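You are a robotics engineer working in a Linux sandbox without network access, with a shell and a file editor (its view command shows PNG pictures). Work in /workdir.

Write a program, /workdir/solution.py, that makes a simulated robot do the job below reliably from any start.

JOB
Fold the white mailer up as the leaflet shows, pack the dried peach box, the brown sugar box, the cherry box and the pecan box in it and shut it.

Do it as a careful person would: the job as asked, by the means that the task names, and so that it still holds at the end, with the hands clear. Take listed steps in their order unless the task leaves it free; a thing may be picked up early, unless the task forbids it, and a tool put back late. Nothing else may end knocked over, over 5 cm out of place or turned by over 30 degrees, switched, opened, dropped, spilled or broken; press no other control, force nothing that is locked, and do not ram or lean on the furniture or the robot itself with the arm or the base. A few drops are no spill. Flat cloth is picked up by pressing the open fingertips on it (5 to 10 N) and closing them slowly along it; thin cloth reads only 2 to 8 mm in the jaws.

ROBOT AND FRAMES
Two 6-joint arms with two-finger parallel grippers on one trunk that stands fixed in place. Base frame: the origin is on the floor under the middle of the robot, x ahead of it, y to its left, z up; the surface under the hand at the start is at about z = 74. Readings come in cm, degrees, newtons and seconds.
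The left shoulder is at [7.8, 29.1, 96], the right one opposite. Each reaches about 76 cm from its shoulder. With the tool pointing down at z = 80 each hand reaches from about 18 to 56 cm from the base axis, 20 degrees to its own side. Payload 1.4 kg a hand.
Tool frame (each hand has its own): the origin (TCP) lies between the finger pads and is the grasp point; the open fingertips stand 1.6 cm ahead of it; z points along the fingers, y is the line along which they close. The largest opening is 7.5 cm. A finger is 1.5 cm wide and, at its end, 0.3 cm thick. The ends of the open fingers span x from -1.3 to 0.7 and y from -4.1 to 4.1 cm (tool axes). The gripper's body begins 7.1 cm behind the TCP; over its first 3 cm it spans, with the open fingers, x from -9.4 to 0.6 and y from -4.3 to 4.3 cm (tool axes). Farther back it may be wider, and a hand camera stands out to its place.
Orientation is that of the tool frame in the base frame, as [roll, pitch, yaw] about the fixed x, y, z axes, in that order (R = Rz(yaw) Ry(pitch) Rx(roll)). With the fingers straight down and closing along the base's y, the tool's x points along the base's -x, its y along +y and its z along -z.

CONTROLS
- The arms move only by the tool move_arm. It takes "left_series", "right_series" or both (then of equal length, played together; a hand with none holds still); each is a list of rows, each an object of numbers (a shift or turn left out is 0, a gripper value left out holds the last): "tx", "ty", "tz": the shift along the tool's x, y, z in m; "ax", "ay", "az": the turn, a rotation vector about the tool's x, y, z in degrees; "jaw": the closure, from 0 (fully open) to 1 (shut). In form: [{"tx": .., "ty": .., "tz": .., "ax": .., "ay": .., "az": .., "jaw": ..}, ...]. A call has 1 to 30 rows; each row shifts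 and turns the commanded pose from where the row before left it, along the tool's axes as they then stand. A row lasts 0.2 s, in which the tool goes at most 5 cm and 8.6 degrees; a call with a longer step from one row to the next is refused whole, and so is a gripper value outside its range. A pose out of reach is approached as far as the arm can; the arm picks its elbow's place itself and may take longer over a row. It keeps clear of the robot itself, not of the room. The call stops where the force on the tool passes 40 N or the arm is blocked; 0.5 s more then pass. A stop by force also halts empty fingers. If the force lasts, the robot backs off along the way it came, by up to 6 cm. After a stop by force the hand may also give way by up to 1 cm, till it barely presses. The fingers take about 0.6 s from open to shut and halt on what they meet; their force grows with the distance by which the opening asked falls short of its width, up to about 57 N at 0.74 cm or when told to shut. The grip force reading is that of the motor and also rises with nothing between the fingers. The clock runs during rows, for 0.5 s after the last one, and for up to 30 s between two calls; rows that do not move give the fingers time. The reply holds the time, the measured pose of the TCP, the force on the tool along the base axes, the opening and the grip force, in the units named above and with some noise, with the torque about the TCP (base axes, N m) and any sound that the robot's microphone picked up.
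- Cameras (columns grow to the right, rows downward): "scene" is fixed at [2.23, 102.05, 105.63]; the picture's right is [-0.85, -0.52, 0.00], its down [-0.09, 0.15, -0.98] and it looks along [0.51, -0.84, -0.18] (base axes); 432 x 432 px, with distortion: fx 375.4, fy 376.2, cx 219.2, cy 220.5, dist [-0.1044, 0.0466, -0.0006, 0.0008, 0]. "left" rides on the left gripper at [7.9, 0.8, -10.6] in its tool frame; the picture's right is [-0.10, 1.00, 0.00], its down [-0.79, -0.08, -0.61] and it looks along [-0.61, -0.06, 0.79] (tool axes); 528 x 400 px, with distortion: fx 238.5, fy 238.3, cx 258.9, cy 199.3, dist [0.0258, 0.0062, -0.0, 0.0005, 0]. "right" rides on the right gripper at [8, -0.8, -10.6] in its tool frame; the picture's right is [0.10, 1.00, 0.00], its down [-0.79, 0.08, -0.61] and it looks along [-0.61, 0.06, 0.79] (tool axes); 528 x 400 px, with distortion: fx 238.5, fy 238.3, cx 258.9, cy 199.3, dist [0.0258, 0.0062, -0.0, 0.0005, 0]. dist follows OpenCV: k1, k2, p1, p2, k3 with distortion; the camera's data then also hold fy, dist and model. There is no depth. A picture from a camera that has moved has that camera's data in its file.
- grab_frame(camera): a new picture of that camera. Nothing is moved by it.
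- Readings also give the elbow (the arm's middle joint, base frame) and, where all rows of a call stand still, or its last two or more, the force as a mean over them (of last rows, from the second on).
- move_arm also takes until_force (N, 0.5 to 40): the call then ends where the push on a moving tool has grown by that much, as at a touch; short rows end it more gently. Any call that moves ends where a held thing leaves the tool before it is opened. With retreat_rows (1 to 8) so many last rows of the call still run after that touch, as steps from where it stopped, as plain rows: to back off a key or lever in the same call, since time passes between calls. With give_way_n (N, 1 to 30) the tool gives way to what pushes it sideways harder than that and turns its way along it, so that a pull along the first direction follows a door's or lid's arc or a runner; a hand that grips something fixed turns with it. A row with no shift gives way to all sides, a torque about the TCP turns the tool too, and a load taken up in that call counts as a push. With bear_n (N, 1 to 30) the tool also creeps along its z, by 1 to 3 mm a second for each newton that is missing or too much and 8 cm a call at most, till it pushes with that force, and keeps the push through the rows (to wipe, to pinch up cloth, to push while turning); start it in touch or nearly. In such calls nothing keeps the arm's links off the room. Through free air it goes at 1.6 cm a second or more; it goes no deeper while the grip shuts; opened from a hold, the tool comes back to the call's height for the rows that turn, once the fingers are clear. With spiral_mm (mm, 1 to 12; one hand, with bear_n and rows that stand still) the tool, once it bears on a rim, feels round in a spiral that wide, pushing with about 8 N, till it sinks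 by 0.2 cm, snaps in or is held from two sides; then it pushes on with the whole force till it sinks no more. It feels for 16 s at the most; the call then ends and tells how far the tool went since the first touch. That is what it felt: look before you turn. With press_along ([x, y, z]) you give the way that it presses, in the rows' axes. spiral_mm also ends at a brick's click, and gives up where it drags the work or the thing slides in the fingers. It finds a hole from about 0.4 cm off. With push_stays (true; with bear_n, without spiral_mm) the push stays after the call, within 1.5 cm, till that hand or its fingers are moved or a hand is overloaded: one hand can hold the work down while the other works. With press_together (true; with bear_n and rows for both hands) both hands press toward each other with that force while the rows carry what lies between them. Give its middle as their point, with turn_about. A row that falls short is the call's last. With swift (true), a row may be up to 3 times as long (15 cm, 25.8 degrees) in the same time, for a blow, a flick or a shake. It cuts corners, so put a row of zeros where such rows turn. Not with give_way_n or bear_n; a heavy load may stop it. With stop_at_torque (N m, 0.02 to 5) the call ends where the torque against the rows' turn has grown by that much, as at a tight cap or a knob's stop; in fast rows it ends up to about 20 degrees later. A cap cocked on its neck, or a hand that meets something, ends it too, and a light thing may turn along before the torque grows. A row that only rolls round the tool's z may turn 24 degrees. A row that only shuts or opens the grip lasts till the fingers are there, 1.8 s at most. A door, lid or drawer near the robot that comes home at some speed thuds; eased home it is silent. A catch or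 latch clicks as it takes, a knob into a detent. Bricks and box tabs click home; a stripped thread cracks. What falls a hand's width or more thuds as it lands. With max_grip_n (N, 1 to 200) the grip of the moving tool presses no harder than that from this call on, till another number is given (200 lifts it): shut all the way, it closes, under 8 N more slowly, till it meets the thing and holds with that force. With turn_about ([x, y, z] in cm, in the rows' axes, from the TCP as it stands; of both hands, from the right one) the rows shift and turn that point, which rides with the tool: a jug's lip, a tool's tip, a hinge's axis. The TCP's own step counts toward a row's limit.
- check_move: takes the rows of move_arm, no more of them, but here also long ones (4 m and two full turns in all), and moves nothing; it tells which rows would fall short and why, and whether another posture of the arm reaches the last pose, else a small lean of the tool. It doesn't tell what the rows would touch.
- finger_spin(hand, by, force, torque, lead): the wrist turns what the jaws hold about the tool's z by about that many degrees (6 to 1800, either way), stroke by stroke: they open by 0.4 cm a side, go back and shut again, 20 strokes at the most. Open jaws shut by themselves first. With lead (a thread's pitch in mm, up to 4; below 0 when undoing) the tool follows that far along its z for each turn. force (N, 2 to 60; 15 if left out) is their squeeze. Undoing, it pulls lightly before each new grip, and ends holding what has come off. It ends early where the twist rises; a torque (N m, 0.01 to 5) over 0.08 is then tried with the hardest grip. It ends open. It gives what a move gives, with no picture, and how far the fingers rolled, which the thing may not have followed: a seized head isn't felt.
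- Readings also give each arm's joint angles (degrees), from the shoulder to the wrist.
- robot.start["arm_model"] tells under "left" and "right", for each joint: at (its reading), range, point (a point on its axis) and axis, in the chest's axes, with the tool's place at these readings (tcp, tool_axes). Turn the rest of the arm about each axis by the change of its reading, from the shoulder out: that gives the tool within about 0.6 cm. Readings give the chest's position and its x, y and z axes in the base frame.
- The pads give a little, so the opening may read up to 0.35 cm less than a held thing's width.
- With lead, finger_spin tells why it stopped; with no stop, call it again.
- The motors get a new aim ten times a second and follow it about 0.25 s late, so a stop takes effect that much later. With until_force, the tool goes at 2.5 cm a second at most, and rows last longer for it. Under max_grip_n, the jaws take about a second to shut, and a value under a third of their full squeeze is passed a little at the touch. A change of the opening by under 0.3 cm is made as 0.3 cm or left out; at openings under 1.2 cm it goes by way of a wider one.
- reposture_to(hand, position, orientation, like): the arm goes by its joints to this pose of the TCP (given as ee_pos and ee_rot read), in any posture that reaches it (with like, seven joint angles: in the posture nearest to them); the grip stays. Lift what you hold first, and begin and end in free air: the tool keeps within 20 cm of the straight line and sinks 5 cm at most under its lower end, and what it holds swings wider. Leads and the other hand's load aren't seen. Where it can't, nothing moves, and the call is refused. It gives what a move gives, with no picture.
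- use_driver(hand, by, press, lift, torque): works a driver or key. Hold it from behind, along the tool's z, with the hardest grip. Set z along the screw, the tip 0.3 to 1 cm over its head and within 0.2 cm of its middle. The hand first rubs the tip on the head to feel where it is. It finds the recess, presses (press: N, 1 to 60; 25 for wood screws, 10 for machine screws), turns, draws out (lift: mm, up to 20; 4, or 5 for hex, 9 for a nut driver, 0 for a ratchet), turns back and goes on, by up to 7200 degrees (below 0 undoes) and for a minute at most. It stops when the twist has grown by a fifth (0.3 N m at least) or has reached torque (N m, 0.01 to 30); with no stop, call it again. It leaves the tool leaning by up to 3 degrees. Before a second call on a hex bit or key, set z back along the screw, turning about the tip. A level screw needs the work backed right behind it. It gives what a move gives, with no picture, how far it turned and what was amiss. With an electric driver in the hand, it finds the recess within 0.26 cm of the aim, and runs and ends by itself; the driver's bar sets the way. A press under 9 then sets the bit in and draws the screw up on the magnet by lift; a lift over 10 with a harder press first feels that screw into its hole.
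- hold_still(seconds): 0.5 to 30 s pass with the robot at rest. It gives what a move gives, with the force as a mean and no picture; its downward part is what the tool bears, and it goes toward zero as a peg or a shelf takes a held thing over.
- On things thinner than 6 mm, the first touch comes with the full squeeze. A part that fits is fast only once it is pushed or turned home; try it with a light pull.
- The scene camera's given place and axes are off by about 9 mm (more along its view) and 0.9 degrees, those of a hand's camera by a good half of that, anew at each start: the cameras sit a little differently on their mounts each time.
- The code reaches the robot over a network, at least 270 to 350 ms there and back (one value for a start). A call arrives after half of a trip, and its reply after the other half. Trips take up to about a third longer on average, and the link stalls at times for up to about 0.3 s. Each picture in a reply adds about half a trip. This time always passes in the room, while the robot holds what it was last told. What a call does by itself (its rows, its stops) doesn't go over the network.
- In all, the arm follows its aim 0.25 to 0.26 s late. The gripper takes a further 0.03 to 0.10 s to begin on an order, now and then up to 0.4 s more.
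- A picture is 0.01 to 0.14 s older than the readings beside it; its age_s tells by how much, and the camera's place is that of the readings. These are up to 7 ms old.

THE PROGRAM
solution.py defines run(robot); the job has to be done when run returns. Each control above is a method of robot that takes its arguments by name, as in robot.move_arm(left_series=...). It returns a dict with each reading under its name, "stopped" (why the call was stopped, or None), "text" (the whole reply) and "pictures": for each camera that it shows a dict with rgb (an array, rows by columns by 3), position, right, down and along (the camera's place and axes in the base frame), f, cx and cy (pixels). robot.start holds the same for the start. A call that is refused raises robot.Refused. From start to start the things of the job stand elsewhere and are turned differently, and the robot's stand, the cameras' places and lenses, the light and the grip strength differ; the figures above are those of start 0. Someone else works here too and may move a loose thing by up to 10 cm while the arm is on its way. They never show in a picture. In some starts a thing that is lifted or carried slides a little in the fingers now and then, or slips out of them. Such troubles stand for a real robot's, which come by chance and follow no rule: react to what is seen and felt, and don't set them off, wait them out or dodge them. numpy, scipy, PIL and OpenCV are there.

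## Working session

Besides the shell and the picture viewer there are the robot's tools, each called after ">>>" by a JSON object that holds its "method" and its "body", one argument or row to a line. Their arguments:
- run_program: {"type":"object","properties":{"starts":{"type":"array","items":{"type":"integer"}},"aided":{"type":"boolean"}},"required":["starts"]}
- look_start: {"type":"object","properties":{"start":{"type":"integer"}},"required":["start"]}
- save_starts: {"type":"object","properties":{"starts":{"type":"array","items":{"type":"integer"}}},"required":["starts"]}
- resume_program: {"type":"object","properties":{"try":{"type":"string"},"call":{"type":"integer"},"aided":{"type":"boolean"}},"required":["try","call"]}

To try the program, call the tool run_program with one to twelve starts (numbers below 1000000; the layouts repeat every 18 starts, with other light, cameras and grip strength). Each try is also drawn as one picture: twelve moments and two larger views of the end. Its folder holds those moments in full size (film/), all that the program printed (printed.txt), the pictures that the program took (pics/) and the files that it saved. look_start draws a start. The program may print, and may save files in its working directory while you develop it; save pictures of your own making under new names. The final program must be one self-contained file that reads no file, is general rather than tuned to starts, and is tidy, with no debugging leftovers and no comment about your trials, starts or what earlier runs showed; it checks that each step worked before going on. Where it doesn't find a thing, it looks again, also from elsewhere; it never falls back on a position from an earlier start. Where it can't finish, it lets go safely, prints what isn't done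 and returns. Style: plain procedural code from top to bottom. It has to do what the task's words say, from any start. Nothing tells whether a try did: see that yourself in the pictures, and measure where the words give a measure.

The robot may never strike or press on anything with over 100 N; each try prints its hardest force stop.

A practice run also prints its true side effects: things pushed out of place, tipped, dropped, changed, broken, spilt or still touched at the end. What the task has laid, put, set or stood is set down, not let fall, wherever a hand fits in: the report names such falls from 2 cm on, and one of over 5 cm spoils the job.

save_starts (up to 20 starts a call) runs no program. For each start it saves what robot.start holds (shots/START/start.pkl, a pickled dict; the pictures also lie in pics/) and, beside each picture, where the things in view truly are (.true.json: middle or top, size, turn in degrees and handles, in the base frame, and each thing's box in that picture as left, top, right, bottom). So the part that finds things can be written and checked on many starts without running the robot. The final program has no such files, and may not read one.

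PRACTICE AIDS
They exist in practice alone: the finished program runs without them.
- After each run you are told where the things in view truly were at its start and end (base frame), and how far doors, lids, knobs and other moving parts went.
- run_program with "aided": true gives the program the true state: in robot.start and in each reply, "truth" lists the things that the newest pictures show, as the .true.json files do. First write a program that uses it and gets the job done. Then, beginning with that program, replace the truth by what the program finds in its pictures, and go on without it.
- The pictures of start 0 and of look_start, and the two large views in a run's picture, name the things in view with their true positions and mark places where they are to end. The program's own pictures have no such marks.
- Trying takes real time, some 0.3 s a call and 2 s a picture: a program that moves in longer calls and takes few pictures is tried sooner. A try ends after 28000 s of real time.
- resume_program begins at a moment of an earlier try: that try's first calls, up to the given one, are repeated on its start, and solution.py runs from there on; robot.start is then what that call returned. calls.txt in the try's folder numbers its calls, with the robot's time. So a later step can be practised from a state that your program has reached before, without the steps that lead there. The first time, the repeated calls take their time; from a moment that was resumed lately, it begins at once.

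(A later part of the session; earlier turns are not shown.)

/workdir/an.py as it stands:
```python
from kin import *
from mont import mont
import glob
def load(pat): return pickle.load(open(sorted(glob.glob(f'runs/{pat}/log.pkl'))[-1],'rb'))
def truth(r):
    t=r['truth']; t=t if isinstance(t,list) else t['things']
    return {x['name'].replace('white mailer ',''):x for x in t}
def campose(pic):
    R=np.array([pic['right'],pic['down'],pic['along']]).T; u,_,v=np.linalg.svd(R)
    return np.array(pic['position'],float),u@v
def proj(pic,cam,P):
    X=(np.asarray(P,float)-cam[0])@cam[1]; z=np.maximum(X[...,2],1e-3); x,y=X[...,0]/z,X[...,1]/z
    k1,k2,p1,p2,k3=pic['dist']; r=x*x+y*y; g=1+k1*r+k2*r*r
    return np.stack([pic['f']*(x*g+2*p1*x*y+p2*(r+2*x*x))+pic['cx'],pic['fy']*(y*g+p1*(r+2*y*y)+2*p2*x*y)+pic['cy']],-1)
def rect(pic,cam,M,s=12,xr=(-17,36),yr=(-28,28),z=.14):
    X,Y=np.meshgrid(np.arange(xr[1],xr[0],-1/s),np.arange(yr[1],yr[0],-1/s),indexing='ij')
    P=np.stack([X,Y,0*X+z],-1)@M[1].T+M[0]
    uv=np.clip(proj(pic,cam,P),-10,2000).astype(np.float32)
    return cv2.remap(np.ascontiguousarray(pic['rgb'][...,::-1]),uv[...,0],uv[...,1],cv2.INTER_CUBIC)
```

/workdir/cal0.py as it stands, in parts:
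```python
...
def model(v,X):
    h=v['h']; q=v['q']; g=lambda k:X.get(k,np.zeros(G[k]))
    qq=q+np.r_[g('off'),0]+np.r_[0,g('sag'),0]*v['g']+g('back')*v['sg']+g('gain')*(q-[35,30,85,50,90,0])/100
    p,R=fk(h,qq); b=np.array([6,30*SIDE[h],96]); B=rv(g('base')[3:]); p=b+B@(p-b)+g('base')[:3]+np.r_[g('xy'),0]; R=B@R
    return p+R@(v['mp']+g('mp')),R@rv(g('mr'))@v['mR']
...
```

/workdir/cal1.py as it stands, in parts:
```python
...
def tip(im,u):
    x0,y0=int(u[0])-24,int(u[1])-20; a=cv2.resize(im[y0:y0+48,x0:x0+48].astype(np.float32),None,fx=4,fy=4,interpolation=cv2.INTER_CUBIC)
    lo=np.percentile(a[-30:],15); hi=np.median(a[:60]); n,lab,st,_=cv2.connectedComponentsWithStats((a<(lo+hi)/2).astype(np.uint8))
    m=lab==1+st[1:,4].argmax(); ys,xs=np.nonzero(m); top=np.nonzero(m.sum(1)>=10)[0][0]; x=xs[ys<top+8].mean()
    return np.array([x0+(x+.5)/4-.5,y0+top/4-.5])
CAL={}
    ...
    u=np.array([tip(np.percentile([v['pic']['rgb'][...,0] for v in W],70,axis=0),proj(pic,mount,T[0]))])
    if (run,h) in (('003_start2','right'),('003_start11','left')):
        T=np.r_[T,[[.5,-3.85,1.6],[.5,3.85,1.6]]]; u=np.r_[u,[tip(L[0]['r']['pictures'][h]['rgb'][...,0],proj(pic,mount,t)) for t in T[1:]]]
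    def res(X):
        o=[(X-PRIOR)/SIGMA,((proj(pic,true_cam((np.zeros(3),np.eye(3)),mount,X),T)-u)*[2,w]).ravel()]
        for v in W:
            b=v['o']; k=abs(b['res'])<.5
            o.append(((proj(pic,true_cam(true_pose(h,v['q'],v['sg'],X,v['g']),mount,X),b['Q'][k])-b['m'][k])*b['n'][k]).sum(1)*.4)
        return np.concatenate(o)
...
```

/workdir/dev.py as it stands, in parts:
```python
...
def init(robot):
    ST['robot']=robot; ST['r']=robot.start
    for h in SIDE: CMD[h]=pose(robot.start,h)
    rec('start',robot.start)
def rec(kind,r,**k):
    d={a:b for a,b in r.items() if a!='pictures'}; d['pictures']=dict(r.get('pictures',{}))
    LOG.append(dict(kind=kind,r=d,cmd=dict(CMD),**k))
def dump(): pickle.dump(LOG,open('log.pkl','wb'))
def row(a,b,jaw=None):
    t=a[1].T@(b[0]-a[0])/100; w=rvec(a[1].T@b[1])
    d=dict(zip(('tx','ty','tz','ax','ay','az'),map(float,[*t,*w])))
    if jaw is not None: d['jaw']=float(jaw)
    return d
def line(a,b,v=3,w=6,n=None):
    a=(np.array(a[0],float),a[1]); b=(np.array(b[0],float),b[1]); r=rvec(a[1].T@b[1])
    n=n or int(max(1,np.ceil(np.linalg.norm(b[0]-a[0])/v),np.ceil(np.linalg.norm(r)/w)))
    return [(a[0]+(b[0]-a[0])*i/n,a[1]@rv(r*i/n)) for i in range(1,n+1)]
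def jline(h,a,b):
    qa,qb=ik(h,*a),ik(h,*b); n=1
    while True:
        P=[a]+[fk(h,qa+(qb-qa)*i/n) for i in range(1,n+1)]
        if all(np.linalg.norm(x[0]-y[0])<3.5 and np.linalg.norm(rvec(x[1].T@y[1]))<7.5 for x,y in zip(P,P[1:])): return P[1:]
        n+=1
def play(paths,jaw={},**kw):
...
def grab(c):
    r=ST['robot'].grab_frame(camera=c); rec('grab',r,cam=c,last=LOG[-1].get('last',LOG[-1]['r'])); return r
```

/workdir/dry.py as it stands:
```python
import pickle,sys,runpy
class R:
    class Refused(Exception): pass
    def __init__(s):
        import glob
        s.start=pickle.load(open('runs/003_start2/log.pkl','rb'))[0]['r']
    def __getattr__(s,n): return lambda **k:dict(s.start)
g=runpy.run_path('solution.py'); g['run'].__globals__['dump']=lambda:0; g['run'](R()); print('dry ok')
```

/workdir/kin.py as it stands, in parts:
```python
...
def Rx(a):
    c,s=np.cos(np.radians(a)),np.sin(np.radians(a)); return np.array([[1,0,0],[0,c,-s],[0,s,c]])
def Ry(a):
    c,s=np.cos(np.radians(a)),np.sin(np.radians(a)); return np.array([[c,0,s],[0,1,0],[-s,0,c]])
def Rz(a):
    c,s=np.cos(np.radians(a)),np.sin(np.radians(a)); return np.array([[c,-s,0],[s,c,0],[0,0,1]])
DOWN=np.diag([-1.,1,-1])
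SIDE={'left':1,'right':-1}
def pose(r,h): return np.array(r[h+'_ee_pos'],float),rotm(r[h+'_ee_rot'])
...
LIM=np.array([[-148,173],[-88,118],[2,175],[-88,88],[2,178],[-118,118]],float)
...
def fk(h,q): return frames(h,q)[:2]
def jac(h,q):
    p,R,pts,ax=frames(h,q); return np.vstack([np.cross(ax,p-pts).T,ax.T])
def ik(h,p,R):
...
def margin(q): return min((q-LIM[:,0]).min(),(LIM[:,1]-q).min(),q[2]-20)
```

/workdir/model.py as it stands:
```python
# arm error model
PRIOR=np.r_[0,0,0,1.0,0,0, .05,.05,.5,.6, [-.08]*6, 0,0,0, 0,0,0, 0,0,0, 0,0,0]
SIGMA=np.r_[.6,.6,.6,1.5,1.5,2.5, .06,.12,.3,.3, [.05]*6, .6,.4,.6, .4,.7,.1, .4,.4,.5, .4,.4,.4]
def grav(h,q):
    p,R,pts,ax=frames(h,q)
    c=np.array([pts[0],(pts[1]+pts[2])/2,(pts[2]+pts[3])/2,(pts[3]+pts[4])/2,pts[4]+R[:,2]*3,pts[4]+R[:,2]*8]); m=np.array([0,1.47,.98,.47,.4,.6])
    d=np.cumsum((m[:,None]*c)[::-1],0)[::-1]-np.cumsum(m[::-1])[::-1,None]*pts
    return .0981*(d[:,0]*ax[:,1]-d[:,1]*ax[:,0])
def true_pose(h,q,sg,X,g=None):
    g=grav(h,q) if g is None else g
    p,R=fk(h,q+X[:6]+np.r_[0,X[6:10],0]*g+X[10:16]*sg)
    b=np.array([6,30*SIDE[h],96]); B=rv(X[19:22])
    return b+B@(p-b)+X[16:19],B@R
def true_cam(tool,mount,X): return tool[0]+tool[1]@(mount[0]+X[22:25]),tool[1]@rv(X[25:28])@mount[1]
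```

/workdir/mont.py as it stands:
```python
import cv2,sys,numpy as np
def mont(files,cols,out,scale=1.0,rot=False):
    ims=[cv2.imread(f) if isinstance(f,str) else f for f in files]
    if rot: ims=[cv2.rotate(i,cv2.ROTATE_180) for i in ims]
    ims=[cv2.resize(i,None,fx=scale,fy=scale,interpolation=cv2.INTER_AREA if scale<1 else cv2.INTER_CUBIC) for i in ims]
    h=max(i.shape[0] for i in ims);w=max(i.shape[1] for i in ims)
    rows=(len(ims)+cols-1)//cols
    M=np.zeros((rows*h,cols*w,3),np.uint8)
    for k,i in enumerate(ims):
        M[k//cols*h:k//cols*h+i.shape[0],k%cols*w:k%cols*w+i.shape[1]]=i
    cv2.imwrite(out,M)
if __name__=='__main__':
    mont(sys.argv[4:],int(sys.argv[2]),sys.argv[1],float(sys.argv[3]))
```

```bash
cd /workdir; python3 - <<'E'
from an import *
def tip(im,u):
    x0,y0=int(u[0])-26,int(u[1])-24; a=cv2.resize(im[y0:y0+56,x0:x0+52].astype(np.float32),None,fx=4,fy=4,interpolation=cv2.INTER_CUBIC)
    lo=np.percentile(a[-30:],20); hi=np.percentile(a[:60],15); n,lab,st,_=cv2.connectedComponentsWithStats((a<(lo+hi)/2).astype(np.uint8))
    m=lab==1+st[1:,4].argmax(); ys,xs=np.nonzero(m); top=np.nonzero(m.sum(1)>=10)[0][0]; x=xs[ys<top+8].mean()
    return np.array([x0+(x+.5)/4-.5,y0+top/4-.5])
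for h in SIDE:
    A=[]
    for s in range(18):
        r=pickle.load(open(f'shots/{s}/start.pkl','rb')); pic=r['pictures'][h]
        p,R=pose(r,h); u=proj(pic,campose(pic),p+np.array([[.5,-3.85,1.6],[.5,3.85,1.6]])@R.T)
        m=np.array([tip(pic['rgb'][...,0],x) for x in u]); d=m-u
        A.append(np.r_[d.mean(0),d[1]-d[0]])
    print(np.array(A).T.round(1),np.median(A,0),u[1]-u[0])
E
```

```text
[[  1.8  -3.9   6.3   6.    1.1  -1.9  -4.3   1.   10.5   7.9   6.3  -6.5   9.1   6.9   6.9  -0.9   7.7  -2.9]
 [-12.7   8.9  -2.5   0.6  -5.3 -14.4  -5.4   4.8  -1.2  -7.4  -0.8   0.9  -7.4   0.6  -2.3   3.    4.5  -3.4]
 [  5.7   6.7   8.   -1.4   6.5   9.4   1.2   2.9   9.   11.3   7.1   2.8   5.    1.2  32.3   0.3   1.7  -1.9]
 [  0.2  -1.5 -14.   -1.5  -2.  -21.8  -0.2  -0.1  -3.2  -0.3   0.1  -0.3  -1.8  -1.9  -2.7  -0.5  -0.2   0.2]] [ 3.86 -1.72  5.38 -0.98] [128.75 -10.73]
[[ -5.5 -16.   -4.3   0.8   0.6 -11.  -16.4   2.8   2.7   7.2   1.1 -10.3  -9.6   0.3   1.3   6.9   0.3  -3.2]
 [  0.8  -6.7   4.3   9.6  14.8  -8.5  -2.9  12.2  -3.5   0.3  -7.1  -4.5  -0.2 -13.4  -3.7   0.2   5.2  -4.1]
 [  8.6  18.1   1.4  11.5  -2.4  26.3  19.7  -0.8   2.8  -4.7   4.3  -2.2   4.8  -2.8   2.5   4.4   5.8  -2.4]
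 [  1.2  13.3   0.4  -0.6  -0.7  15.4  11.4   0.2   1.1   0.6   6.2   0.5   1.   -0.6   0.5   0.1   0.9   1.1]] [ 0.28 -1.53  3.53  0.75] [128.56  10.69]
```

```bash
cd /workdir; python3 - <<'E'
s=open('cal1.py').read()
s=s.replace("hi=np.median(a[:60])","hi=np.percentile(a[:60],15)").replace("[.5,","[.57,").replace("3.85","3.92").replace("if (run,h) in (('003_start2','right'),('003_start11','left')):","if 1:")
open('cal1.py','w').write(s)
E
python3 cal1.py | grep " 2 "
cat > mot.py <<'E'
HANDS=('left','right')
KP=np.array([80,80,80,10,10,10.])
class A: pass
ARM={h:A() for h in HANDS}
def setup(robot,run='003_start2'):
    init(robot); C=pickle.load(open('/workdir/CAL.pkl','rb'))
    for h,a in ARM.items():
        a.X,a.mount=C[run,h]; a.lag=np.array([.22,1.2,.85,.85,.9,.8]); a.q=ik(h,*CMD[h]); a.s=np.zeros(6); a.F=np.zeros(3); a.u=a.q.copy()
        a.pose=true_pose(h,a.q,a.s,a.X); a.w=robot.start[h+'_width']; a.trim=np.zeros(6)
def solve(h,P):
    a=ARM[h]; t=ik(h,*P); q=t-a.X[:6]
    for _ in range(3): q=q+t-ik(h,*true_pose(h,q,a.s,a.X))
    return q
def now(h):
    a=ARM[h]; return true_pose(h,ik(h,*pose(ST['r'],h)),a.s,a.X)
def command(h,P,F):
    a=ARM[h]; q=solve(h,P); u=q+np.degrees(jac(h,q)[:3].T@F/100/KP)+a.trim
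    a.s=np.clip(a.s+(u-a.u)/.1,-1,1); a.u=u; a.q=q; a.pose=P; a.F=F
    return fk(h,np.clip(u+a.lag*a.s,LIM[:,0]+.5,LIM[:,1]-.5))
def W(p=None,R=None,w=None,F=None,v=2.5,n=None): return dict(p=p,R=R,w=w,F=F,v=v,n=n)
def move(left=None,right=None,**kw):
    S={}
    for h,ws in (('left',left),('right',right)):
        if ws is None: continue
        a=ARM[h]; S[h]=[(CMD[h],a.w)]
        for x in ([ws] if isinstance(ws,dict) else ws):
            P=line(a.pose,(a.pose[0] if x['p'] is None else x['p'],a.pose[1] if x['R'] is None else x['R']),x['v'],5,x['n'])
            F0=a.F; F1=F0 if x['F'] is None else np.zeros(3)+x['F']; w0=a.w; a.w=w0 if x['w'] is None else x['w']
            for i,y in enumerate(P):
                if margin(solve(h,y))<0: dump(); raise Exception(f'reach {h} {y[0]} {solve(h,y)}')
                f=(i+1)/len(P); S[h].append((command(h,y,F0+(F1-F0)*f),a.w))
    n=max(map(len,S.values())); rows={h:[] for h in S}
    for h in S: S[h]+=[S[h][-1]]*(n-len(S[h]))
    for i in range(1,n):
        k=max(len(line(S[h][i-1][0],S[h][i][0],4.8,8.4)) for h in S)
        for h in S: rows[h]+=[(y,S[h][i][1]) for y in line(S[h][i-1][0],S[h][i][0],n=k)]
    for i in range(0,len(rows[h]),30):
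        arg={}
        for h in S:
            arg[h+'_series']=[]
            for y,w in rows[h][i:i+30]: arg[h+'_series'].append(row(CMD[h],y,np.clip(1-w/7.5,0,1))); CMD[h]=y
        r=ST['r']=ST['robot'].move_arm(**arg,**kw); rec('move',r,want={h:ARM[h].pose for h in HANDS},now={h:now(h) for h in HANDS},tag=ST.get('tag',''))
        if r['stopped'] or 'out of reach' in r['text']: dump(); raise Exception(f"{r['stopped']} {[l for l in r['text'].splitlines() if 'reach' in l]}")
    return r
def settle(*hs,tol=.12):
    for it in range(4):
        move(**{h:W(n=2) for h in hs}); todo=[]
        for h in hs:
            a=ARM[h]
            if np.linalg.norm(now(h)[0]-a.pose[0])>tol and it<3:
                e=a.q-ik(h,*pose(ST['r'],h)); a.trim+=e*(abs(e)>.1); todo.append(h)
        hs=todo
        if not hs: return
def tag(s): ST['tag']=s
E
cat > mk.sh <<'E'
cat kin.py model.py dev.py mot.py $1 > solution.py; python3 dry.py
E
cat > e4.py <<'E'
def run(robot):
    setup(robot); grab('scene')
    c=np.array([39.0,1.5,74]); M=Rz(-8)
    def at(p,R,tip=(0,0,1.6),**k): R=M@R@DOWN; return W(c+M@p-R@tip,R,**k)
    tag('hold')
    move(right=at([0,-4,8],Rz(0)@Rx(15),w=0),left=at([0,27,12],Rx(0),w=0))
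    move(right=at([0,3,1],Rx(15)),left=at([0,25.8,2],Rx(-30),w=0)); settle('left','right')
    move(right=[at([0,3,.3],Rx(15)),W(F=[0,0,-10],n=4)],left=[at([0,25.8,.1],Rx(-30)),W(F=[0,0,-1],n=4)])
    move(left=W(n=2)); grab('left'); grab('scene')
    tag('push')
    move(left=[at([0,24.9,.1],Rx(-30),n=4)])
    move(left=[W(F=M@[0,-2,0],n=4)])
    tag('lift')
    for a in (3,6,10,15,20,30,45,60,75,90):
        move(left=at(np.array([0,17.83,.14])+Rx(a)@[0,7.05,0],Rx(-30),F=M@Rx(a)@[0,-1.5,0],n=3))
        if a in (10,45,90): grab('left'); grab('right'); grab('scene')
    move(left=at([0,24,14],Rx(-30),F=0))
    move(left=W(n=5))
    dump()
E
sh mk.sh e4.py
cat > show.py <<'E'
from an import *
import sys
L=load(sys.argv[1] if len(sys.argv)>1 else '*'); i0=int(sys.argv[2]) if len(sys.argv)>2 else 0
AB={'front wall':'F','back wall':'B','lid':'L','tuck flap':'T'}
for s in ('left','right'):
    for n,a in (('front ear','fe'),('back ear','be'),('outer wall','O'),('wall top','t'),('inner wall','I'),('lid wing','W')): AB[s+' '+n]=s[0]+a
m=truth(L[0]['r'])['white mailer']; c=np.array(m['centre'][:2]+[74]); M=Rz(m['yaw']+90); last={}
np.set_printoptions(precision=1)
for i,e in enumerate(L):
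    if e['kind']!='move' or i<i0: continue
    r=e['r']; T=truth(r); s=f"{i} {e['tag']} "
    for h in SIDE:
        p=M.T@(e['now'][h][0]+e['now'][h][1][:,2]*1.6-c); d=M.T@(e['now'][h][0]-e['want'][h][0])
        if np.linalg.norm(np.r_[p,d]-last.get(h,0))>.1: s+=f"{h[0].upper()}{p} e{d} w{r[h+'_width']:.1f} "; last[h]=np.r_[p,d]
    if 'white mailer' in T:
        m=T['white mailer']; t=f"M{M.T@(m['centre']-c)} {m['yaw']:.0f} {m['tilt']} "
        if t!=last.get('m'): s+=t; last['m']=t
    for n,a in AB.items():
        if n in T and abs(T[n]['now']-last.get(n,0))>.9: s+=f"{a}={T[n]['now']:.0f} "; last[n]=T[n]['now']
    print(' '.join(s.split()),*[l for l in r['text'].splitlines() if 'sound' in l or 'heard' in l])
E
```

```text
left 2 235.7670503512897 [-1.21 -3.3  -0.24 -1.32 -1.87  6.78]
right 2 75.03160295848393 [-0.97  0.36  2.63  0.29 -0.76 -0.54]
left 2 56.22527785467204 [ 0.22  0.73  0.65  0.09 -1.11  0.39]
right 2 39.55117925124101 [-0.2   0.29  0.56  0.03  0.18 -0.48]
dry ok
```

```bash
cd /workdir; sed -i "s/^    def res(X):/    if (run,h)==('003_start2','left'): T,u=T[:2],u[:2]\n    def res(X):/" cal1.py; python3 cal1.py | grep " 2 "; sh mk.sh e4.py
```

```text
left 2 72.02512157285693 [-0.18 -0.27 -0.45 -0.4 ]
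right 2 75.03160295848393 [-0.97  0.36  2.63  0.29 -0.76 -0.54]
left 2 56.22527785467204 [ 0.22  0.73  0.65  0.09 -1.11  0.39]
right 2 39.55117925124101 [-0.2   0.29  0.56  0.03  0.18 -0.48]
dry ok
```

>>> {"method": "run_program", "body": {
  "starts": [2],
  "aided": true
}}

```text
start 2: the program ran to its end; ended at 39 s after 34 calls; force stops 0; side effects: gift is still touched; picture: runs/005_start2/film.png
truly, at the start (base frame, cm): white mailer middle [39.0, 1.5, 74.1], turned -98.0 degrees; dried peach box middle [56.1, 38.4, 75.2], turned -106.0 degrees; white mailer inside top [39.4, 1.5, 74.3], turned -98.0 degrees; brown sugar box middle [49.1, -33.2, 75.2], turned 78.0 degrees; cherry box middle [35.1, 34.0, 75.0], turned 117.0 degrees; pecan box middle [29.1, -28.4, 75.0], turned 1.0 degrees; white mailer left front ear middle [31.1, 15.0, 74.1], turned to -0.0 degrees (shut 90.0, open 0.0); white mailer right front ear middle [27.8, -9.3, 74.1], turned to -0.0 degrees (shut 90.0, open 0.0); white mailer left outer wall middle [40.9, 14.9, 74.1], turned to 0.0 degrees (shut 90.0, open 0.0); white mailer left wall top middle [41.4, 18.8, 74.1], turned to 0.0 degrees (shut 90.0, open 0.0); white mailer front wall middle [29.4, 2.8, 74.1], turned to 0.0 degrees (shut 90.0, open 0.0); white mailer left inner wall middle [41.9, 22.7, 74.1], turned to 0.0 degrees (shut 90.0, open 0.0); white mailer right outer wall middle [37.2, -11.9, 74.1], turned to -0.0 degrees (shut 90.0, open 0.0); white mailer right wall top middle [36.7, -15.8, 74.1], turned to 0.0 degrees (shut 90.0, open 0.0); white mailer right inner wall middle [36.2, -19.7, 74.1], turned to 0.0 degrees (shut 90.0, open 0.0); white mailer left back ear middle [50.3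, 12.4, 74.1], turned to 0.0 degrees (shut 90.0, open 0.0)
truly, at the end (base frame, cm): white mailer middle [39.0, 1.5, 74.1], turned -98.0 degrees; dried peach box middle [56.1, 38.4, 75.2], turned -106.0 degrees; white mailer inside top [39.4, 1.5, 74.3], turned -98.0 degrees; brown sugar box middle [49.1, -33.2, 75.2], turned 78.0 degrees; cherry box middle [35.1, 34.0, 75.0], turned 117.0 degrees; pecan box middle [29.1, -28.4, 75.0], turned 1.0 degrees; white mailer front wall middle [29.4, 2.8, 74.2], turned to 0.0 degrees (shut 90.0, open 0.0); white mailer back wall middle [48.8, 0.2, 74.1], turned to 0.0 degrees (shut 90.0, open 0.0); white mailer left outer wall middle [40.9, 14.9, 74.2], turned to 0.0 degrees (shut 90.0, open 0.0); white mailer left front ear middle [31.1, 15.0, 74.2], turned to 0.0 degrees (shut 90.0, open 0.0); white mailer left back ear middle [50.3, 12.4, 74.1], turned to 0.0 degrees (shut 90.0, open 0.0); white mailer left wall top middle [41.4, 18.8, 74.2], turned to 0.0 degrees (shut 90.0, open 0.0); white mailer left inner wall middle [41.9, 22.7, 74.2], turned to -0.0 degrees (shut 90.0, open 0.0); white mailer right outer wall middle [37.2, -11.9, 74.1], turned to 0.0 degrees (shut 90.0, open 0.0); white mailer right front ear middle [27.8, -9.3, 74.2], turned to 0.0 degrees (shut 90.0, open 0.0); white mailer right back ear middle [47.0, -11.9, 74.2], turned to 0.0 degrees (shut 90.0, open 0.0)
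truly, parts that move: white mailer left front ear turns from 90 (shut) to 0 (open) degrees: -0 at the start, -0 to -0 on the way, 0 at the end; white mailer right front ear turns from 90 (shut) to 0 (open) degrees: -0 at the start, -0 to -0 on the way, 0 at the end; white mailer left outer wall turns from 90 (shut) to 0 (open) degrees: 0 at the start, 0 to 0 on the way, 0 at the end; white mailer left wall top turns from 90 (shut) to 0 (open) degrees: 0 at the start, 0 to 0 on the way, 0 at the end; white mailer front wall turns from 90 (shut) to 0 (open) degrees: 0 at the start, 0 to 0 on the way, 0 at the end; white mailer left inner wall turns from 90 (shut) to 0 (open) degrees: 0 at the start, 0 to 0 on the way, -0 at the end; white mailer right outer wall turns from 90 (shut) to 0 (open) degrees: -0 at the start, -0 to -0 on the way, 0 at the end; white mailer right wall top turns from 90 (shut) to 0 (open) degrees: 0 at the start, 0 to 0 on the way, 0 at the end
```

```bash
cd /workdir; python3 show.py
```

```text
2 hold L[-0.4 26.9 11.8] e[-0.4 -0.1 -0.2] w0.0 R[-0.7 -4.6 7.8] e[-0.6 -0.5 -0.2] w0.0 M[0. 0. 0.1] -98 0
3 hold L[-0.2 26.1 1.7] e[-0.2 0.2 -0.3] w0.0 R[-0. 3.2 1. ] e[-0. 0.2 -0. ] w0.0
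4 hold L[ 0.1 25.8 1.8] e[ 0.1 -0. -0.2] w0.0
5 hold L[-0. 25.7 1.9] e[-0. -0.1 -0.1] w0.0 R[-0.2 2.7 0.6] e[-0.2 -0.3 -0.4] w0.0
6 hold R[0.2 3. 1. ] e[ 0.1 -0. -0. ] w0.0
7 hold R[-0. 3. 1.2] e[-0. -0. 0.2] w0.0
8 hold L[-0.5 25.7 0. ] e[-0.4 -0.1 -0.1] w0.0 R[-0.5 2.3 0.1] e[-0.5 -0.7 -0.2] w0.0
9 hold
12 push L[-0.3 25.4 0.1] e[-0.3 0.5 -0. ] w0.0
13 push L[-0.3 24.9 0.2] e[-0.3 -0. 0.1] w0.0
14 lift L[-0.5 24.8 0.2] e[-0.5 -0.1 -0.3] w0.0
15 lift L[-1. 24.7 0.6] e[-0.9 -0.1 -0.3] w0.0
16 lift L[-0.6 24.7 1.3] e[-0.5 -0.1 -0.1] w0.0
20 lift L[-0.6 24.5 1.8] e[-0.6 -0.2 -0.2] w0.0
21 lift L[-0.6 24.3 2.4] e[-0.5 -0.2 -0.2] w0.0
22 lift L[-0.5 23.8 3.4] e[-0.4 -0.2 -0.3] w0.0
23 lift L[-0.5 22.9 4.8] e[-0.5 0. -0.3] w0.0
27 lift L[-0.5 21.6 5.9] e[-0.5 0.2 -0.4] w0.0
28 lift L[-0.4 20.1 6.5] e[-0.4 0.4 -0.5] w0.0
29 lift L[-0.4 18.3 6.7] e[-0.3 0.4 -0.5] w0.0
33 lift L[ 0.2 24.1 13.8] e[ 0.1 0. -0.2] w0.0
34 lift L[-0.5 24. 14.1] e[-0.4 0. 0.1] w0.0
```

```bash
cd /workdir; cat > e5.py <<'E'
def run(robot):
    init(robot)
    Q={'left':np.array([40,35,85,55,90,20.]),'right':np.array([20,15,105,40,70,-30.])}
    play({h:jline(h,CMD[h],fk(h,Q[h])) for h in SIDE})
    S=np.array([.4,1,1,1,1,1.])
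    def do(*ds):
        r=play({h:[fk(h,Q[h]+d*S) for d in ds] for h in SIDE}); out.append(f"{r['t']:.1f} {ds[-1]:5.2f} "+' '.join(str((ik(h,*pose(r,h))-Q[h])/S) for h in SIDE))
    out=[]
    do(0);do(0);do(*[0]*20)
    do(-2,-4);do(-4)
    for d in (-3,-2,-1.5,-1,-.75,-.5,-.25,0,0,.5,1,1,0,-1,-1.5,-2,-2.5): do(d)
    out.append('dither')
    for n,k in ((8,1),(12,1),(6,2)):
        do(-2,-4)
        do(*[x for i,a in enumerate(np.linspace(2.0,.6,n)) for x in [a*(-1)**(i+1)]*k],0)
        do(2,4)
        do(*[x for i,a in enumerate(np.linspace(2.0,.6,n)) for x in [a*(-1)**(i)]*k],0)
    open('o.txt','w').write('\n'.join(out))
E
sed -i 's/S=np.array(\[.4,1,1,1,1,1.\])/S=np.array([.4,1,-1,1,1,-1.])/' e5.py; sh mk.sh e5.py
```

```text
dry ok
```

>>> {"method": "run_program", "body": {
  "starts": [2],
  "aided": true
}}

```text
start 2: the program ran to its end; ended at 56 s after 35 calls; force stops 0; side effects: none; picture: runs/006_start2/film.png
truly, at the start (base frame, cm): white mailer middle [39.0, 1.5, 74.1], turned -98.0 degrees; dried peach box middle [56.1, 38.4, 75.2], turned -106.0 degrees; white mailer inside top [39.4, 1.5, 74.3], turned -98.0 degrees; brown sugar box middle [49.1, -33.2, 75.2], turned 78.0 degrees; cherry box middle [35.1, 34.0, 75.0], turned 117.0 degrees; pecan box middle [29.1, -28.4, 75.0], turned 1.0 degrees; white mailer left front ear middle [31.1, 15.0, 74.1], turned to -0.0 degrees (shut 90.0, open 0.0); white mailer right front ear middle [27.8, -9.3, 74.1], turned to -0.0 degrees (shut 90.0, open 0.0); white mailer left outer wall middle [40.9, 14.9, 74.1], turned to 0.0 degrees (shut 90.0, open 0.0); white mailer left wall top middle [41.4, 18.8, 74.1], turned to 0.0 degrees (shut 90.0, open 0.0); white mailer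 front wall middle [29.4, 2.8, 74.1], turned to 0.0 degrees (shut 90.0, open 0.0); white mailer left inner wall middle [41.9, 22.7, 74.1], turned to 0.0 degrees (shut 90.0, open 0.0); white mailer right outer wall middle [37.2, -11.9, 74.1], turned to -0.0 degrees (shut 90.0, open 0.0); white mailer right wall top middle [36.7, -15.8, 74.1], turned to 0.0 degrees (shut 90.0, open 0.0); white mailer right inner wall middle [36.2, -19.7, 74.1], turned to 0.0 degrees (shut 90.0, open 0.0); white mailer left back ear middle [50.3, 12.4, 74.1], turned to 0.0 degrees (shut 90.0, open 0.0)
truly, at the end (base frame, cm): white mailer middle [39.0, 1.5, 74.1], turned -98.0 degrees; dried peach box middle [56.1, 38.4, 75.2], turned -106.0 degrees; white mailer inside top [39.4, 1.5, 74.3], turned -98.0 degrees; brown sugar box middle [49.1, -33.2, 75.2], turned 78.0 degrees; cherry box middle [35.1, 34.0, 75.0], turned 117.0 degrees; pecan box middle [29.1, -28.4, 75.0], turned 1.0 degrees; white mailer front wall middle [29.4, 2.8, 74.1], turned to 0.0 degrees (shut 90.0, open 0.0); white mailer left front ear middle [31.1, 15.0, 74.1], turned to -0.0 degrees (shut 90.0, open 0.0); white mailer right wall top middle [36.7, -15.8, 74.1], turned to 0.0 degrees (shut 90.0, open 0.0); white mailer right outer wall middle [37.2, -11.9, 74.1], turned to -0.0 degrees (shut 90.0, open 0.0); white mailer left outer wall middle [40.9, 14.9, 74.1], turned to 0.0 degrees (shut 90.0, open 0.0); white mailer right inner wall middle [36.2, -19.7, 74.1], turned to 0.0 degrees (shut 90.0, open 0.0); white mailer right back ear middle [47.0, -11.9, 74.1], turned to 0.0 degrees (shut 90.0, open 0.0); white mailer back wall middle [48.8, 0.2, 74.1], turned to -0.0 degrees (shut 90.0, open 0.0);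 white mailer right front ear middle [27.8, -9.3, 74.1], turned to -0.0 degrees (shut 90.0, open 0.0); white mailer left wall top middle [41.4, 18.8, 74.1], turned to 0.0 degrees (shut 90.0, open 0.0)
truly, parts that move: white mailer left front ear turns from 90 (shut) to 0 (open) degrees: -0 at the start, -0 to -0 on the way, -0 at the end; white mailer right front ear turns from 90 (shut) to 0 (open) degrees: -0 at the start, -0 to -0 on the way, -0 at the end; white mailer left outer wall turns from 90 (shut) to 0 (open) degrees: 0 at the start, 0 to 0 on the way, 0 at the end; white mailer left wall top turns from 90 (shut) to 0 (open) degrees: 0 at the start, 0 to 0 on the way, 0 at the end; white mailer front wall turns from 90 (shut) to 0 (open) degrees: 0 at the start, 0 to 0 on the way, 0 at the end; white mailer left inner wall turns from 90 (shut) to 0 (open) degrees: 0 at the start, 0 to 0 on the way, 0 at the end; white mailer right outer wall turns from 90 (shut) to 0 (open) degrees: -0 at the start, -0 to -0 on the way, -0 at the end; white mailer right wall top turns from 90 (shut) to 0 (open) degrees: 0 at the start, 0 to 0 on the way, 0 at the end
```

```bash
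cd /workdir; cat runs/006*/o.txt
```

```text
3.5  0.00 [-0.01 -0.69 -0.66  0.69 -0.71 -0.75] [ 0.75 -1.31  0.18  0.38  0.91 -0.66]
4.5  0.00 [-0.   -0.65 -0.61  0.71 -0.71 -0.75] [ 0.66 -1.26  0.18  0.41  0.81 -0.61]
9.3  0.00 [ 0.14 -0.73 -0.68  0.63 -0.67 -0.81] [ 0.58 -1.33  0.01  0.37  0.89 -0.66]
10.5 -4.00 [-2.84 -2.18 -2.89 -2.16 -2.71 -2.8 ] [-3.27 -2.54 -3.19 -2.17 -2.55 -2.84]
11.5 -4.00 [-3.08 -2.59 -3.08 -2.87 -3.24 -3.29] [-3.53 -3.08 -3.64 -3.25 -3.38 -3.32]
12.5 -3.00 [-3.06 -2.59 -3.17 -2.92 -3.16 -3.2 ] [-3.08 -2.92 -3.55 -3.18 -3.38 -3.18]
13.5 -2.00 [-2.21 -2.45 -2.91 -2.58 -2.75 -2.83] [-2.61 -2.88 -3.23 -2.95 -3.03 -2.6 ]
14.5 -1.50 [-2.19 -2.52 -2.6  -2.34 -2.4  -2.42] [-2.55 -2.89 -3.19 -2.8  -2.41 -2.12]
15.5 -1.00 [-2.04 -2.19 -1.82 -1.83 -1.85 -1.77] [-1.95 -2.11 -2.3  -1.89 -1.81 -1.55]
16.5 -0.75 [-2.05 -1.74 -1.43 -1.39 -1.43 -1.57] [-1.55 -2.04 -2.18 -1.74 -1.5  -1.42]
17.6 -0.50 [-1.62 -1.35 -0.82 -0.77 -1.3  -1.26] [-1.5  -1.75 -2.02 -1.58 -1.44 -0.84]
18.6 -0.25 [-1.13 -1.04 -0.7  -0.62 -1.03 -0.96] [-1.09 -1.41 -1.42 -1.14 -0.96 -0.88]
19.7  0.00 [-1.09 -0.98 -0.6  -0.55 -0.94 -0.88] [-1.16 -1.06 -1.19 -0.74 -0.77 -0.66]
20.7  0.00 [-1.09 -0.95 -0.55 -0.53 -0.94 -0.88] [-1.01 -0.97 -1.09 -0.65 -0.78 -0.15]
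21.7  0.50 [-0.29 -0.51 -0.18 -0.12 -0.33 -0.2 ] [-0.72 -0.37 -0.52 -0.27 -0.37  0.18]
22.7  1.00 [-0.11  0.17  0.61  0.54  0.27  0.31] [ 0.2  -0.33 -0.41 -0.07  0.28  0.56]
23.7  1.00 [-0.04  0.29  0.69  0.76  0.38  0.38] [ 0.31 -0.27 -0.32  0.03  0.42  0.8 ]
24.7  0.00 [-0.12  0.22  0.65  0.63  0.23  0.32] [-0.12 -0.24 -0.24  0.12  0.34  0.78]
25.9 -1.00 [-0.42  0.19  0.62  0.27 -0.1  -0.46] [-1.24 -0.4  -0.65 -0.35 -0.33 -0.26]
27.1 -1.50 [-0.83  0.09 -0.8  -0.76 -0.71 -0.81] [-1.42 -0.43 -1.12 -0.57 -0.79 -0.56]
28.1 -2.00 [-0.94 -0.39 -1.   -1.03 -1.23 -1.16] [-1.35 -0.7  -1.34 -1.   -0.99 -1.31]
29.1 -2.50 [-1.04 -0.91 -1.55 -1.3  -1.51 -1.71] [-1.48 -1.14 -1.55 -1.27 -1.3  -1.9 ]
dither
30.5 -4.00 [-2.71 -2.71 -3.25 -2.92 -3.05 -3.03] [-3.4  -2.4  -2.79 -2.57 -3.   -3.27]
33.1  0.00 [-0.18 -0.73 -0.28 -0.39 -0.52 -0.14] [-0.76 -0.56 -0.65 -0.37 -0.36 -0.03]
34.4  4.00 [3.15 2.72 2.88 3.13 2.92 3.04] [3.18 3.03 2.66 2.69 3.17 3.23]
37.0  0.00 [0.68 1.34 0.49 0.8  0.45 0.36] [0.08 0.94 0.15 0.57 0.57 0.46]
38.2 -4.00 [-2.95 -2.64 -2.97 -2.45 -2.76 -2.74] [-3.26 -3.06 -3.32 -2.41 -2.51 -3.  ]
41.7  0.00 [-0.24 -0.48  0.37 -0.26 -0.4  -0.3 ] [-0.58 -0.57 -0.59 -0.3  -0.32  0.08]
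42.9  4.00 [2.77 3.02 3.23 3.19 2.61 2.99] [3.41 2.75 2.57 2.5  2.78 2.98]
46.3  0.00 [0.43 1.11 0.35 0.64 0.33 0.37] [0.   0.6  0.08 0.47 0.39 0.31]
47.5 -4.00 [-3.29 -2.76 -2.89 -2.33 -2.75 -2.5 ] [-2.85 -2.6  -3.09 -2.54 -2.48 -2.94]
50.9  0.00 [-0.15 -0.11 -0.14  0.37 -0.03  0.02] [ 0.2  -0.02 -0.67 -0.28 -0.02  0.12]
52.1  4.00 [2.74 2.51 2.55 2.77 2.48 2.91] [3.1  2.74 2.23 2.3  2.63 3.22]
55.6  0.00 [-0.1   0.09 -0.32 -0.   -0.03 -0.  ] [-0.3  -0.07 -0.26  0.05 -0.03  0.  ]
```

```bash
cd /workdir; cat > e4.py <<'E'
def run(robot):
    setup(robot); grab('scene')
    c=np.array([39.0,1.5,74]); M=Rz(-8)
    def at(p,R,tip=(0,0,1.6),**k): R=M@R@DOWN; return W(c+M@p-R@tip,R,**k)
    tag('hold')
    move(right=at([0,-4,8],Rz(0)@Rx(15),w=0),left=at([0,27,12],Rx(0),w=0))
    move(right=[at([0,0,1],Rx(15)),at([0,0,.3],Rx(15)),W(F=[0,0,-10],n=4)])
    for name,R,tip,w in (('vert',Rx(0),(0,-.25,1.6),0),('ramp',Rx(-10),(0,-.25,1.6),0),('edge',Rz(60),(.55,0,1.6),0),('pad',Rx(-10),(0,2,1.6),4),('over',Rx(20),(0,-.25,1.6),0),('spat',Rx(-60),(0,4.05,1.6),7.5)):
        tag(name); y=26 if name!='spat' else 25.8
        move(left=[at([0,y,4],R,tip,w=w),at([0,y,.5],R,tip),at([0,y,0],R,tip,F=[0,0,-2],n=3),at([0,24.9,0],R,tip,n=3),W(F=M@[0,-3,-1],n=4)])
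        if name=='vert': grab('left')
        for aa in ((2,4,6),(9,12,15)):
            move(left=[at(np.array([0,17.83,0])+Rx(a)@[0,7.05,0],R,tip,F=M@Rx(a)@[0,-3,0],n=2) for a in aa])
        grab('left')
        move(left=[W(F=0,n=3),at([0,26,2],R,tip),at([0,26,4],R,tip)])
    dump()
E
sh mk.sh e4.py
```

```text
dry ok
```

>>> {"method": "run_program", "body": {
  "starts": [2],
  "aided": true
}}

```text
start 2: the program ran to its end; ended at 74 s after 34 calls; force stops 0; side effects: gift is still touched; picture: runs/007_start2/film.png
truly, at the start (base frame, cm): white mailer middle [39.0, 1.5, 74.1], turned -98.0 degrees; dried peach box middle [56.1, 38.4, 75.2], turned -106.0 degrees; white mailer inside top [39.4, 1.5, 74.3], turned -98.0 degrees; brown sugar box middle [49.1, -33.2, 75.2], turned 78.0 degrees; cherry box middle [35.1, 34.0, 75.0], turned 117.0 degrees; pecan box middle [29.1, -28.4, 75.0], turned 1.0 degrees; white mailer left front ear middle [31.1, 15.0, 74.1], turned to -0.0 degrees (shut 90.0, open 0.0); white mailer right front ear middle [27.8, -9.3, 74.1], turned to -0.0 degrees (shut 90.0, open 0.0); white mailer left outer wall middle [40.9, 14.9, 74.1], turned to 0.0 degrees (shut 90.0, open 0.0); white mailer left wall top middle [41.4, 18.8, 74.1], turned to 0.0 degrees (shut 90.0, open 0.0); white mailer front wall middle [29.4, 2.8, 74.1], turned to 0.0 degrees (shut 90.0, open 0.0); white mailer left inner wall middle [41.9, 22.7, 74.1], turned to 0.0 degrees (shut 90.0, open 0.0); white mailer right outer wall middle [37.2, -11.9, 74.1], turned to -0.0 degrees (shut 90.0, open 0.0); white mailer right wall top middle [36.7, -15.8, 74.1], turned to 0.0 degrees (shut 90.0, open 0.0); white mailer right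 inner wall middle [36.2, -19.7, 74.1], turned to 0.0 degrees (shut 90.0, open 0.0); white mailer left back ear middle [50.3, 12.4, 74.1], turned to 0.0 degrees (shut 90.0, open 0.0)
truly, at the end (base frame, cm): white mailer middle [39.0, 1.5, 74.1], turned -98.0 degrees; dried peach box middle [56.1, 38.4, 75.2], turned -106.0 degrees; white mailer inside top [39.4, 1.4, 74.3], turned -98.0 degrees; brown sugar box middle [49.1, -33.2, 75.2], turned 78.0 degrees; cherry box middle [35.1, 34.0, 75.0], turned 117.0 degrees; pecan box middle [29.1, -28.4, 75.0], turned 1.0 degrees; white mailer left inner wall middle [41.9, 22.7, 74.4], turned to 0.9 degrees (shut 90.0, open 0.0); white mailer front wall middle [29.4, 2.8, 74.2], turned to 0.0 degrees (shut 90.0, open 0.0); white mailer back wall middle [48.8, 0.2, 74.1], turned to 0.0 degrees (shut 90.0, open 0.0); white mailer left wall top middle [41.4, 18.8, 74.2], turned to 1.1 degrees (shut 90.0, open 0.0); white mailer right outer wall middle [37.2, -11.9, 74.2], turned to 0.0 degrees (shut 90.0, open 0.0); white mailer left outer wall middle [40.9, 14.9, 74.2], turned to 0.4 degrees (shut 90.0, open 0.0); white mailer right front ear middle [27.8, -9.4, 74.2], turned to 0.0 degrees (shut 90.0, open 0.0); white mailer right back ear middle [47.0, -12.0, 74.2], turned to 0.0 degrees (shut 90.0, open 0.0); white mailer left front ear middle [31.1, 14.9, 74.2], turned to 0.0 degrees (shut 90.0, open 0.0); white mailer left back ear middle [50.3, 12.3, 74.2], turned to 0.0 degrees (shut 90.0, open 0.0)
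truly, parts that move: white mailer left front ear turns from 90 (shut) to 0 (open) degrees: -0 at the start, -0 to -0 on the way, 0 at the end; white mailer right front ear turns from 90 (shut) to 0 (open) degrees: -0 at the start, -0 to -0 on the way, 0 at the end; white mailer left outer wall turns from 90 (shut) to 0 (open) degrees: 0 at the start, 0 to 4.1 on the way, 0.4 at the end; white mailer left wall top turns from 90 (shut) to 0 (open) degrees: 0 at the start, 0 to 3.5 on the way, 1.1 at the end; white mailer front wall turns from 90 (shut) to 0 (open) degrees: 0 at the start, 0 to 0 on the way, 0 at the end; white mailer left inner wall turns from 90 (shut) to 0 (open) degrees: 0 at the start, 0 to 3.3 on the way, 0.9 at the end; white mailer right outer wall turns from 90 (shut) to 0 (open) degrees: -0 at the start, -0 to -0 on the way, 0 at the end; white mailer right wall top turns from 90 (shut) to 0 (open) degrees: 0 at the start, 0 to 0 on the way, 0 at the end
```

```bash
cd /workdir; python3 show.py; python3 - <<'E'
from an import *
L=load('*')
for i,e in enumerate(L):
    if e['kind']=='grab': print(i,{k:v['now'] for k,v in truth(e['r']).items() if 'left' in k and 'wall' in k})
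mont([e['r']['pictures']['left']['rgb'][...,::-1] for e in L[2:] if e['kind']=='grab'][:6],3,'v/a.png',.8,True)
E
```

```text
2 hold L[-0.4 26.9 11.8] e[-0.4 -0.1 -0.2] w0.0 R[-0.7 -4.6 7.7] e[-0.6 -0.6 -0.2] w0.0 M[0. 0. 0.1] -98 0
3 hold L[-0.1 27. 11.8] e[-0.1 0. -0.2] w0.0 R[-0.3 -0.6 0.1] e[-0.3 -0.5 -0.2] w0.0
4 vert L[-0.2 24.9 -0. ] e[-0.2 -0.2 -0. ] w0.0
6 vert L[-0.2 24.9 0.5] e[-0.2 -0.2 -0.2] w0.0 lO=1
7 vert L[-0.2 24.8 1.5] e[-0.2 -0.1 -0.3] w0.0 lO=3 lt=3 lI=2
9 vert L[ 0.2 26.3 3.7] e[ 0.2 0. -0.3] w0.0 lO=-0 lt=1 lI=1
10 ramp L[-0.5 24.9 0. ] e[-0.4 -0.2 0.1] w0.0
11 ramp L[-0.4 24.8 0.6] e[-0.4 -0.2 -0.1] w0.0 lO=2
12 ramp L[-0.5 24.8 1.4] e[-0.4 -0.1 -0.4] w0.0 lO=4 lt=2 lI=2
14 ramp L[ 0.2 26.3 3.3] e[ 0.2 0. -0.6] w0.0 lO=-0 lt=1
15 edge L[-0.2 25.3 -0. ] e[-0.5 -0.1 -0. ] w0.0
16 edge L[-0.2 25.3 0.5] e[-0.4 -0. -0.2] w0.0 lO=2
17 edge L[-0.2 25.2 1.5] e[-0.4 0.1 -0.3] w0.0 lO=4 lt=3
19 edge L[ 0.3 26.7 3.6] e[ 0. 0.2 -0.4] w0.0 lO=-0 lt=1 lI=1
20 pad L[-0.4 22.7 0.4] e[-0.3 -0.3 0. ] w4.0
21 pad L[-0.4 22.7 0.8] e[-0.3 -0.2 -0.3] w4.0 lO=2
22 pad L[-0.4 22.6 1.8] e[-0.4 -0.1 -0.4] w4.0 lO=4 lt=2
24 pad L[ 0.1 24.2 4.5] e[0. 0.2 0.1] w4.0 lO=0 lt=1
25 over L[-0.1 25.1 0. ] e[-0.1 -0. -0.1] w0.0
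26 over L[-0.2 25.1 0.6] e[-0.2 -0. -0.3] w0.0 lO=2
27 over L[-0.2 25. 1.5] e[-0.2 0.1 -0.4] w0.0 lO=3 lt=3 lI=3
29 over L[ 0.1 26.2 3.8] e[ 0.1 -0. -0.3] w0.0 lO=-0 lt=1 lI=1
30 spat L[-0.2 22.8 3.4] e[-0.1 -0.1 -0.1] w7.5
31 spat L[-0.2 22.8 3.6] e[-0.2 -0. -0.6] w7.5
32 spat L[-0.7 22.1 4.7] e[-0.6 -0.5 -0.6] w7.5
34 spat L[-0. 24. 6.6] e[ 0. -0. -0.9] w7.5
1 {'left outer wall': 0.0, 'left wall top': 0.0, 'left inner wall': 0.0}
5 {'left inner wall': -0.0, 'left wall top': 0.0, 'left outer wall': 0.0}
8 {'left inner wall': 2.4, 'left wall top': 2.6, 'left outer wall': 3.3}
13 {'left inner wall': 1.9, 'left wall top': 2.2, 'left outer wall': 3.8}
18 {'left inner wall': 2.3, 'left wall top': 2.6, 'left outer wall': 4.1}
23 {'left inner wall': 1.8, 'left wall top': 2.1, 'left outer wall': 4.0}
28 {'left inner wall': 3.3, 'left wall top': 3.5, 'left outer wall': 3.3}
33 {'left inner wall': 0.9, 'left wall top': 1.1, 'left outer wall': 0.4}
```

```bash
cd /workdir; cat > e4.py <<'E'
def run(robot):
    setup(robot); grab('scene')
    c=np.array([39.0,1.5,74]); M=Rz(-8)
    def at(p,R,tip=(0,0,1.6),**k): R=M@R@DOWN; return W(c+M@p-R@tip,R,**k)
    tag('hold'); H=Rx(30); R=Rz(-90)@Ry(-10)
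    move(right=at([4,-8,8],H,w=0),left=at([-10,12,12],R,w=0))
    move(right=[at([4,-7,1],H),at([4,-7,.3],H),W(F=[0,0,-10],n=4)])
    tag('lift')
    arc=lambda a,r,o=0:np.array([-6.15,6,.14])+Ry(a)@[-r,0,-.14-o]
    tip=(0,.25,1.6)
    move(left=[at([-14.5,6,4],R,tip),at([-14.5,6,.5],R,tip),at([-14.5,6,0],R,tip,F=[0,0,-2],n=3),at([-13.4,6,0],R,tip,n=3),W(F=M@[3,0,-1],n=4)])
    grab('left')
    for aa in ((3,6,10,15),(20,25,30,35,40,45)):
        move(left=[at(arc(a,7.28),R,tip,F=M@Ry(a)@[3,0,0],n=2) for a in aa])
    move(left=[W(F=0,n=3),at([-15,6,4],R)])
    robot.hold_still(seconds=3); move(left=W(n=1))
    for A in (70,90,110,130,150):
        tag(f'to{A}')
        move(left=[at(arc(0,8.5,-.3),R)]+[at(arc(a,6.5,.4),R) for a in np.arange(10,A+1,10)]+[W(n=2)])
        move(left=[at(arc(a,6.5,.4),R) for a in np.arange(A,29,-10)]+[at(arc(20,9,.4),R)])
        robot.hold_still(seconds=5); move(left=W(n=1))
        if A in (110,150): grab('scene'); grab('left')
    robot.hold_still(seconds=25); move(left=W(n=1))
    dump()
E
sh mk.sh e4.py
```

```text
dry ok
```

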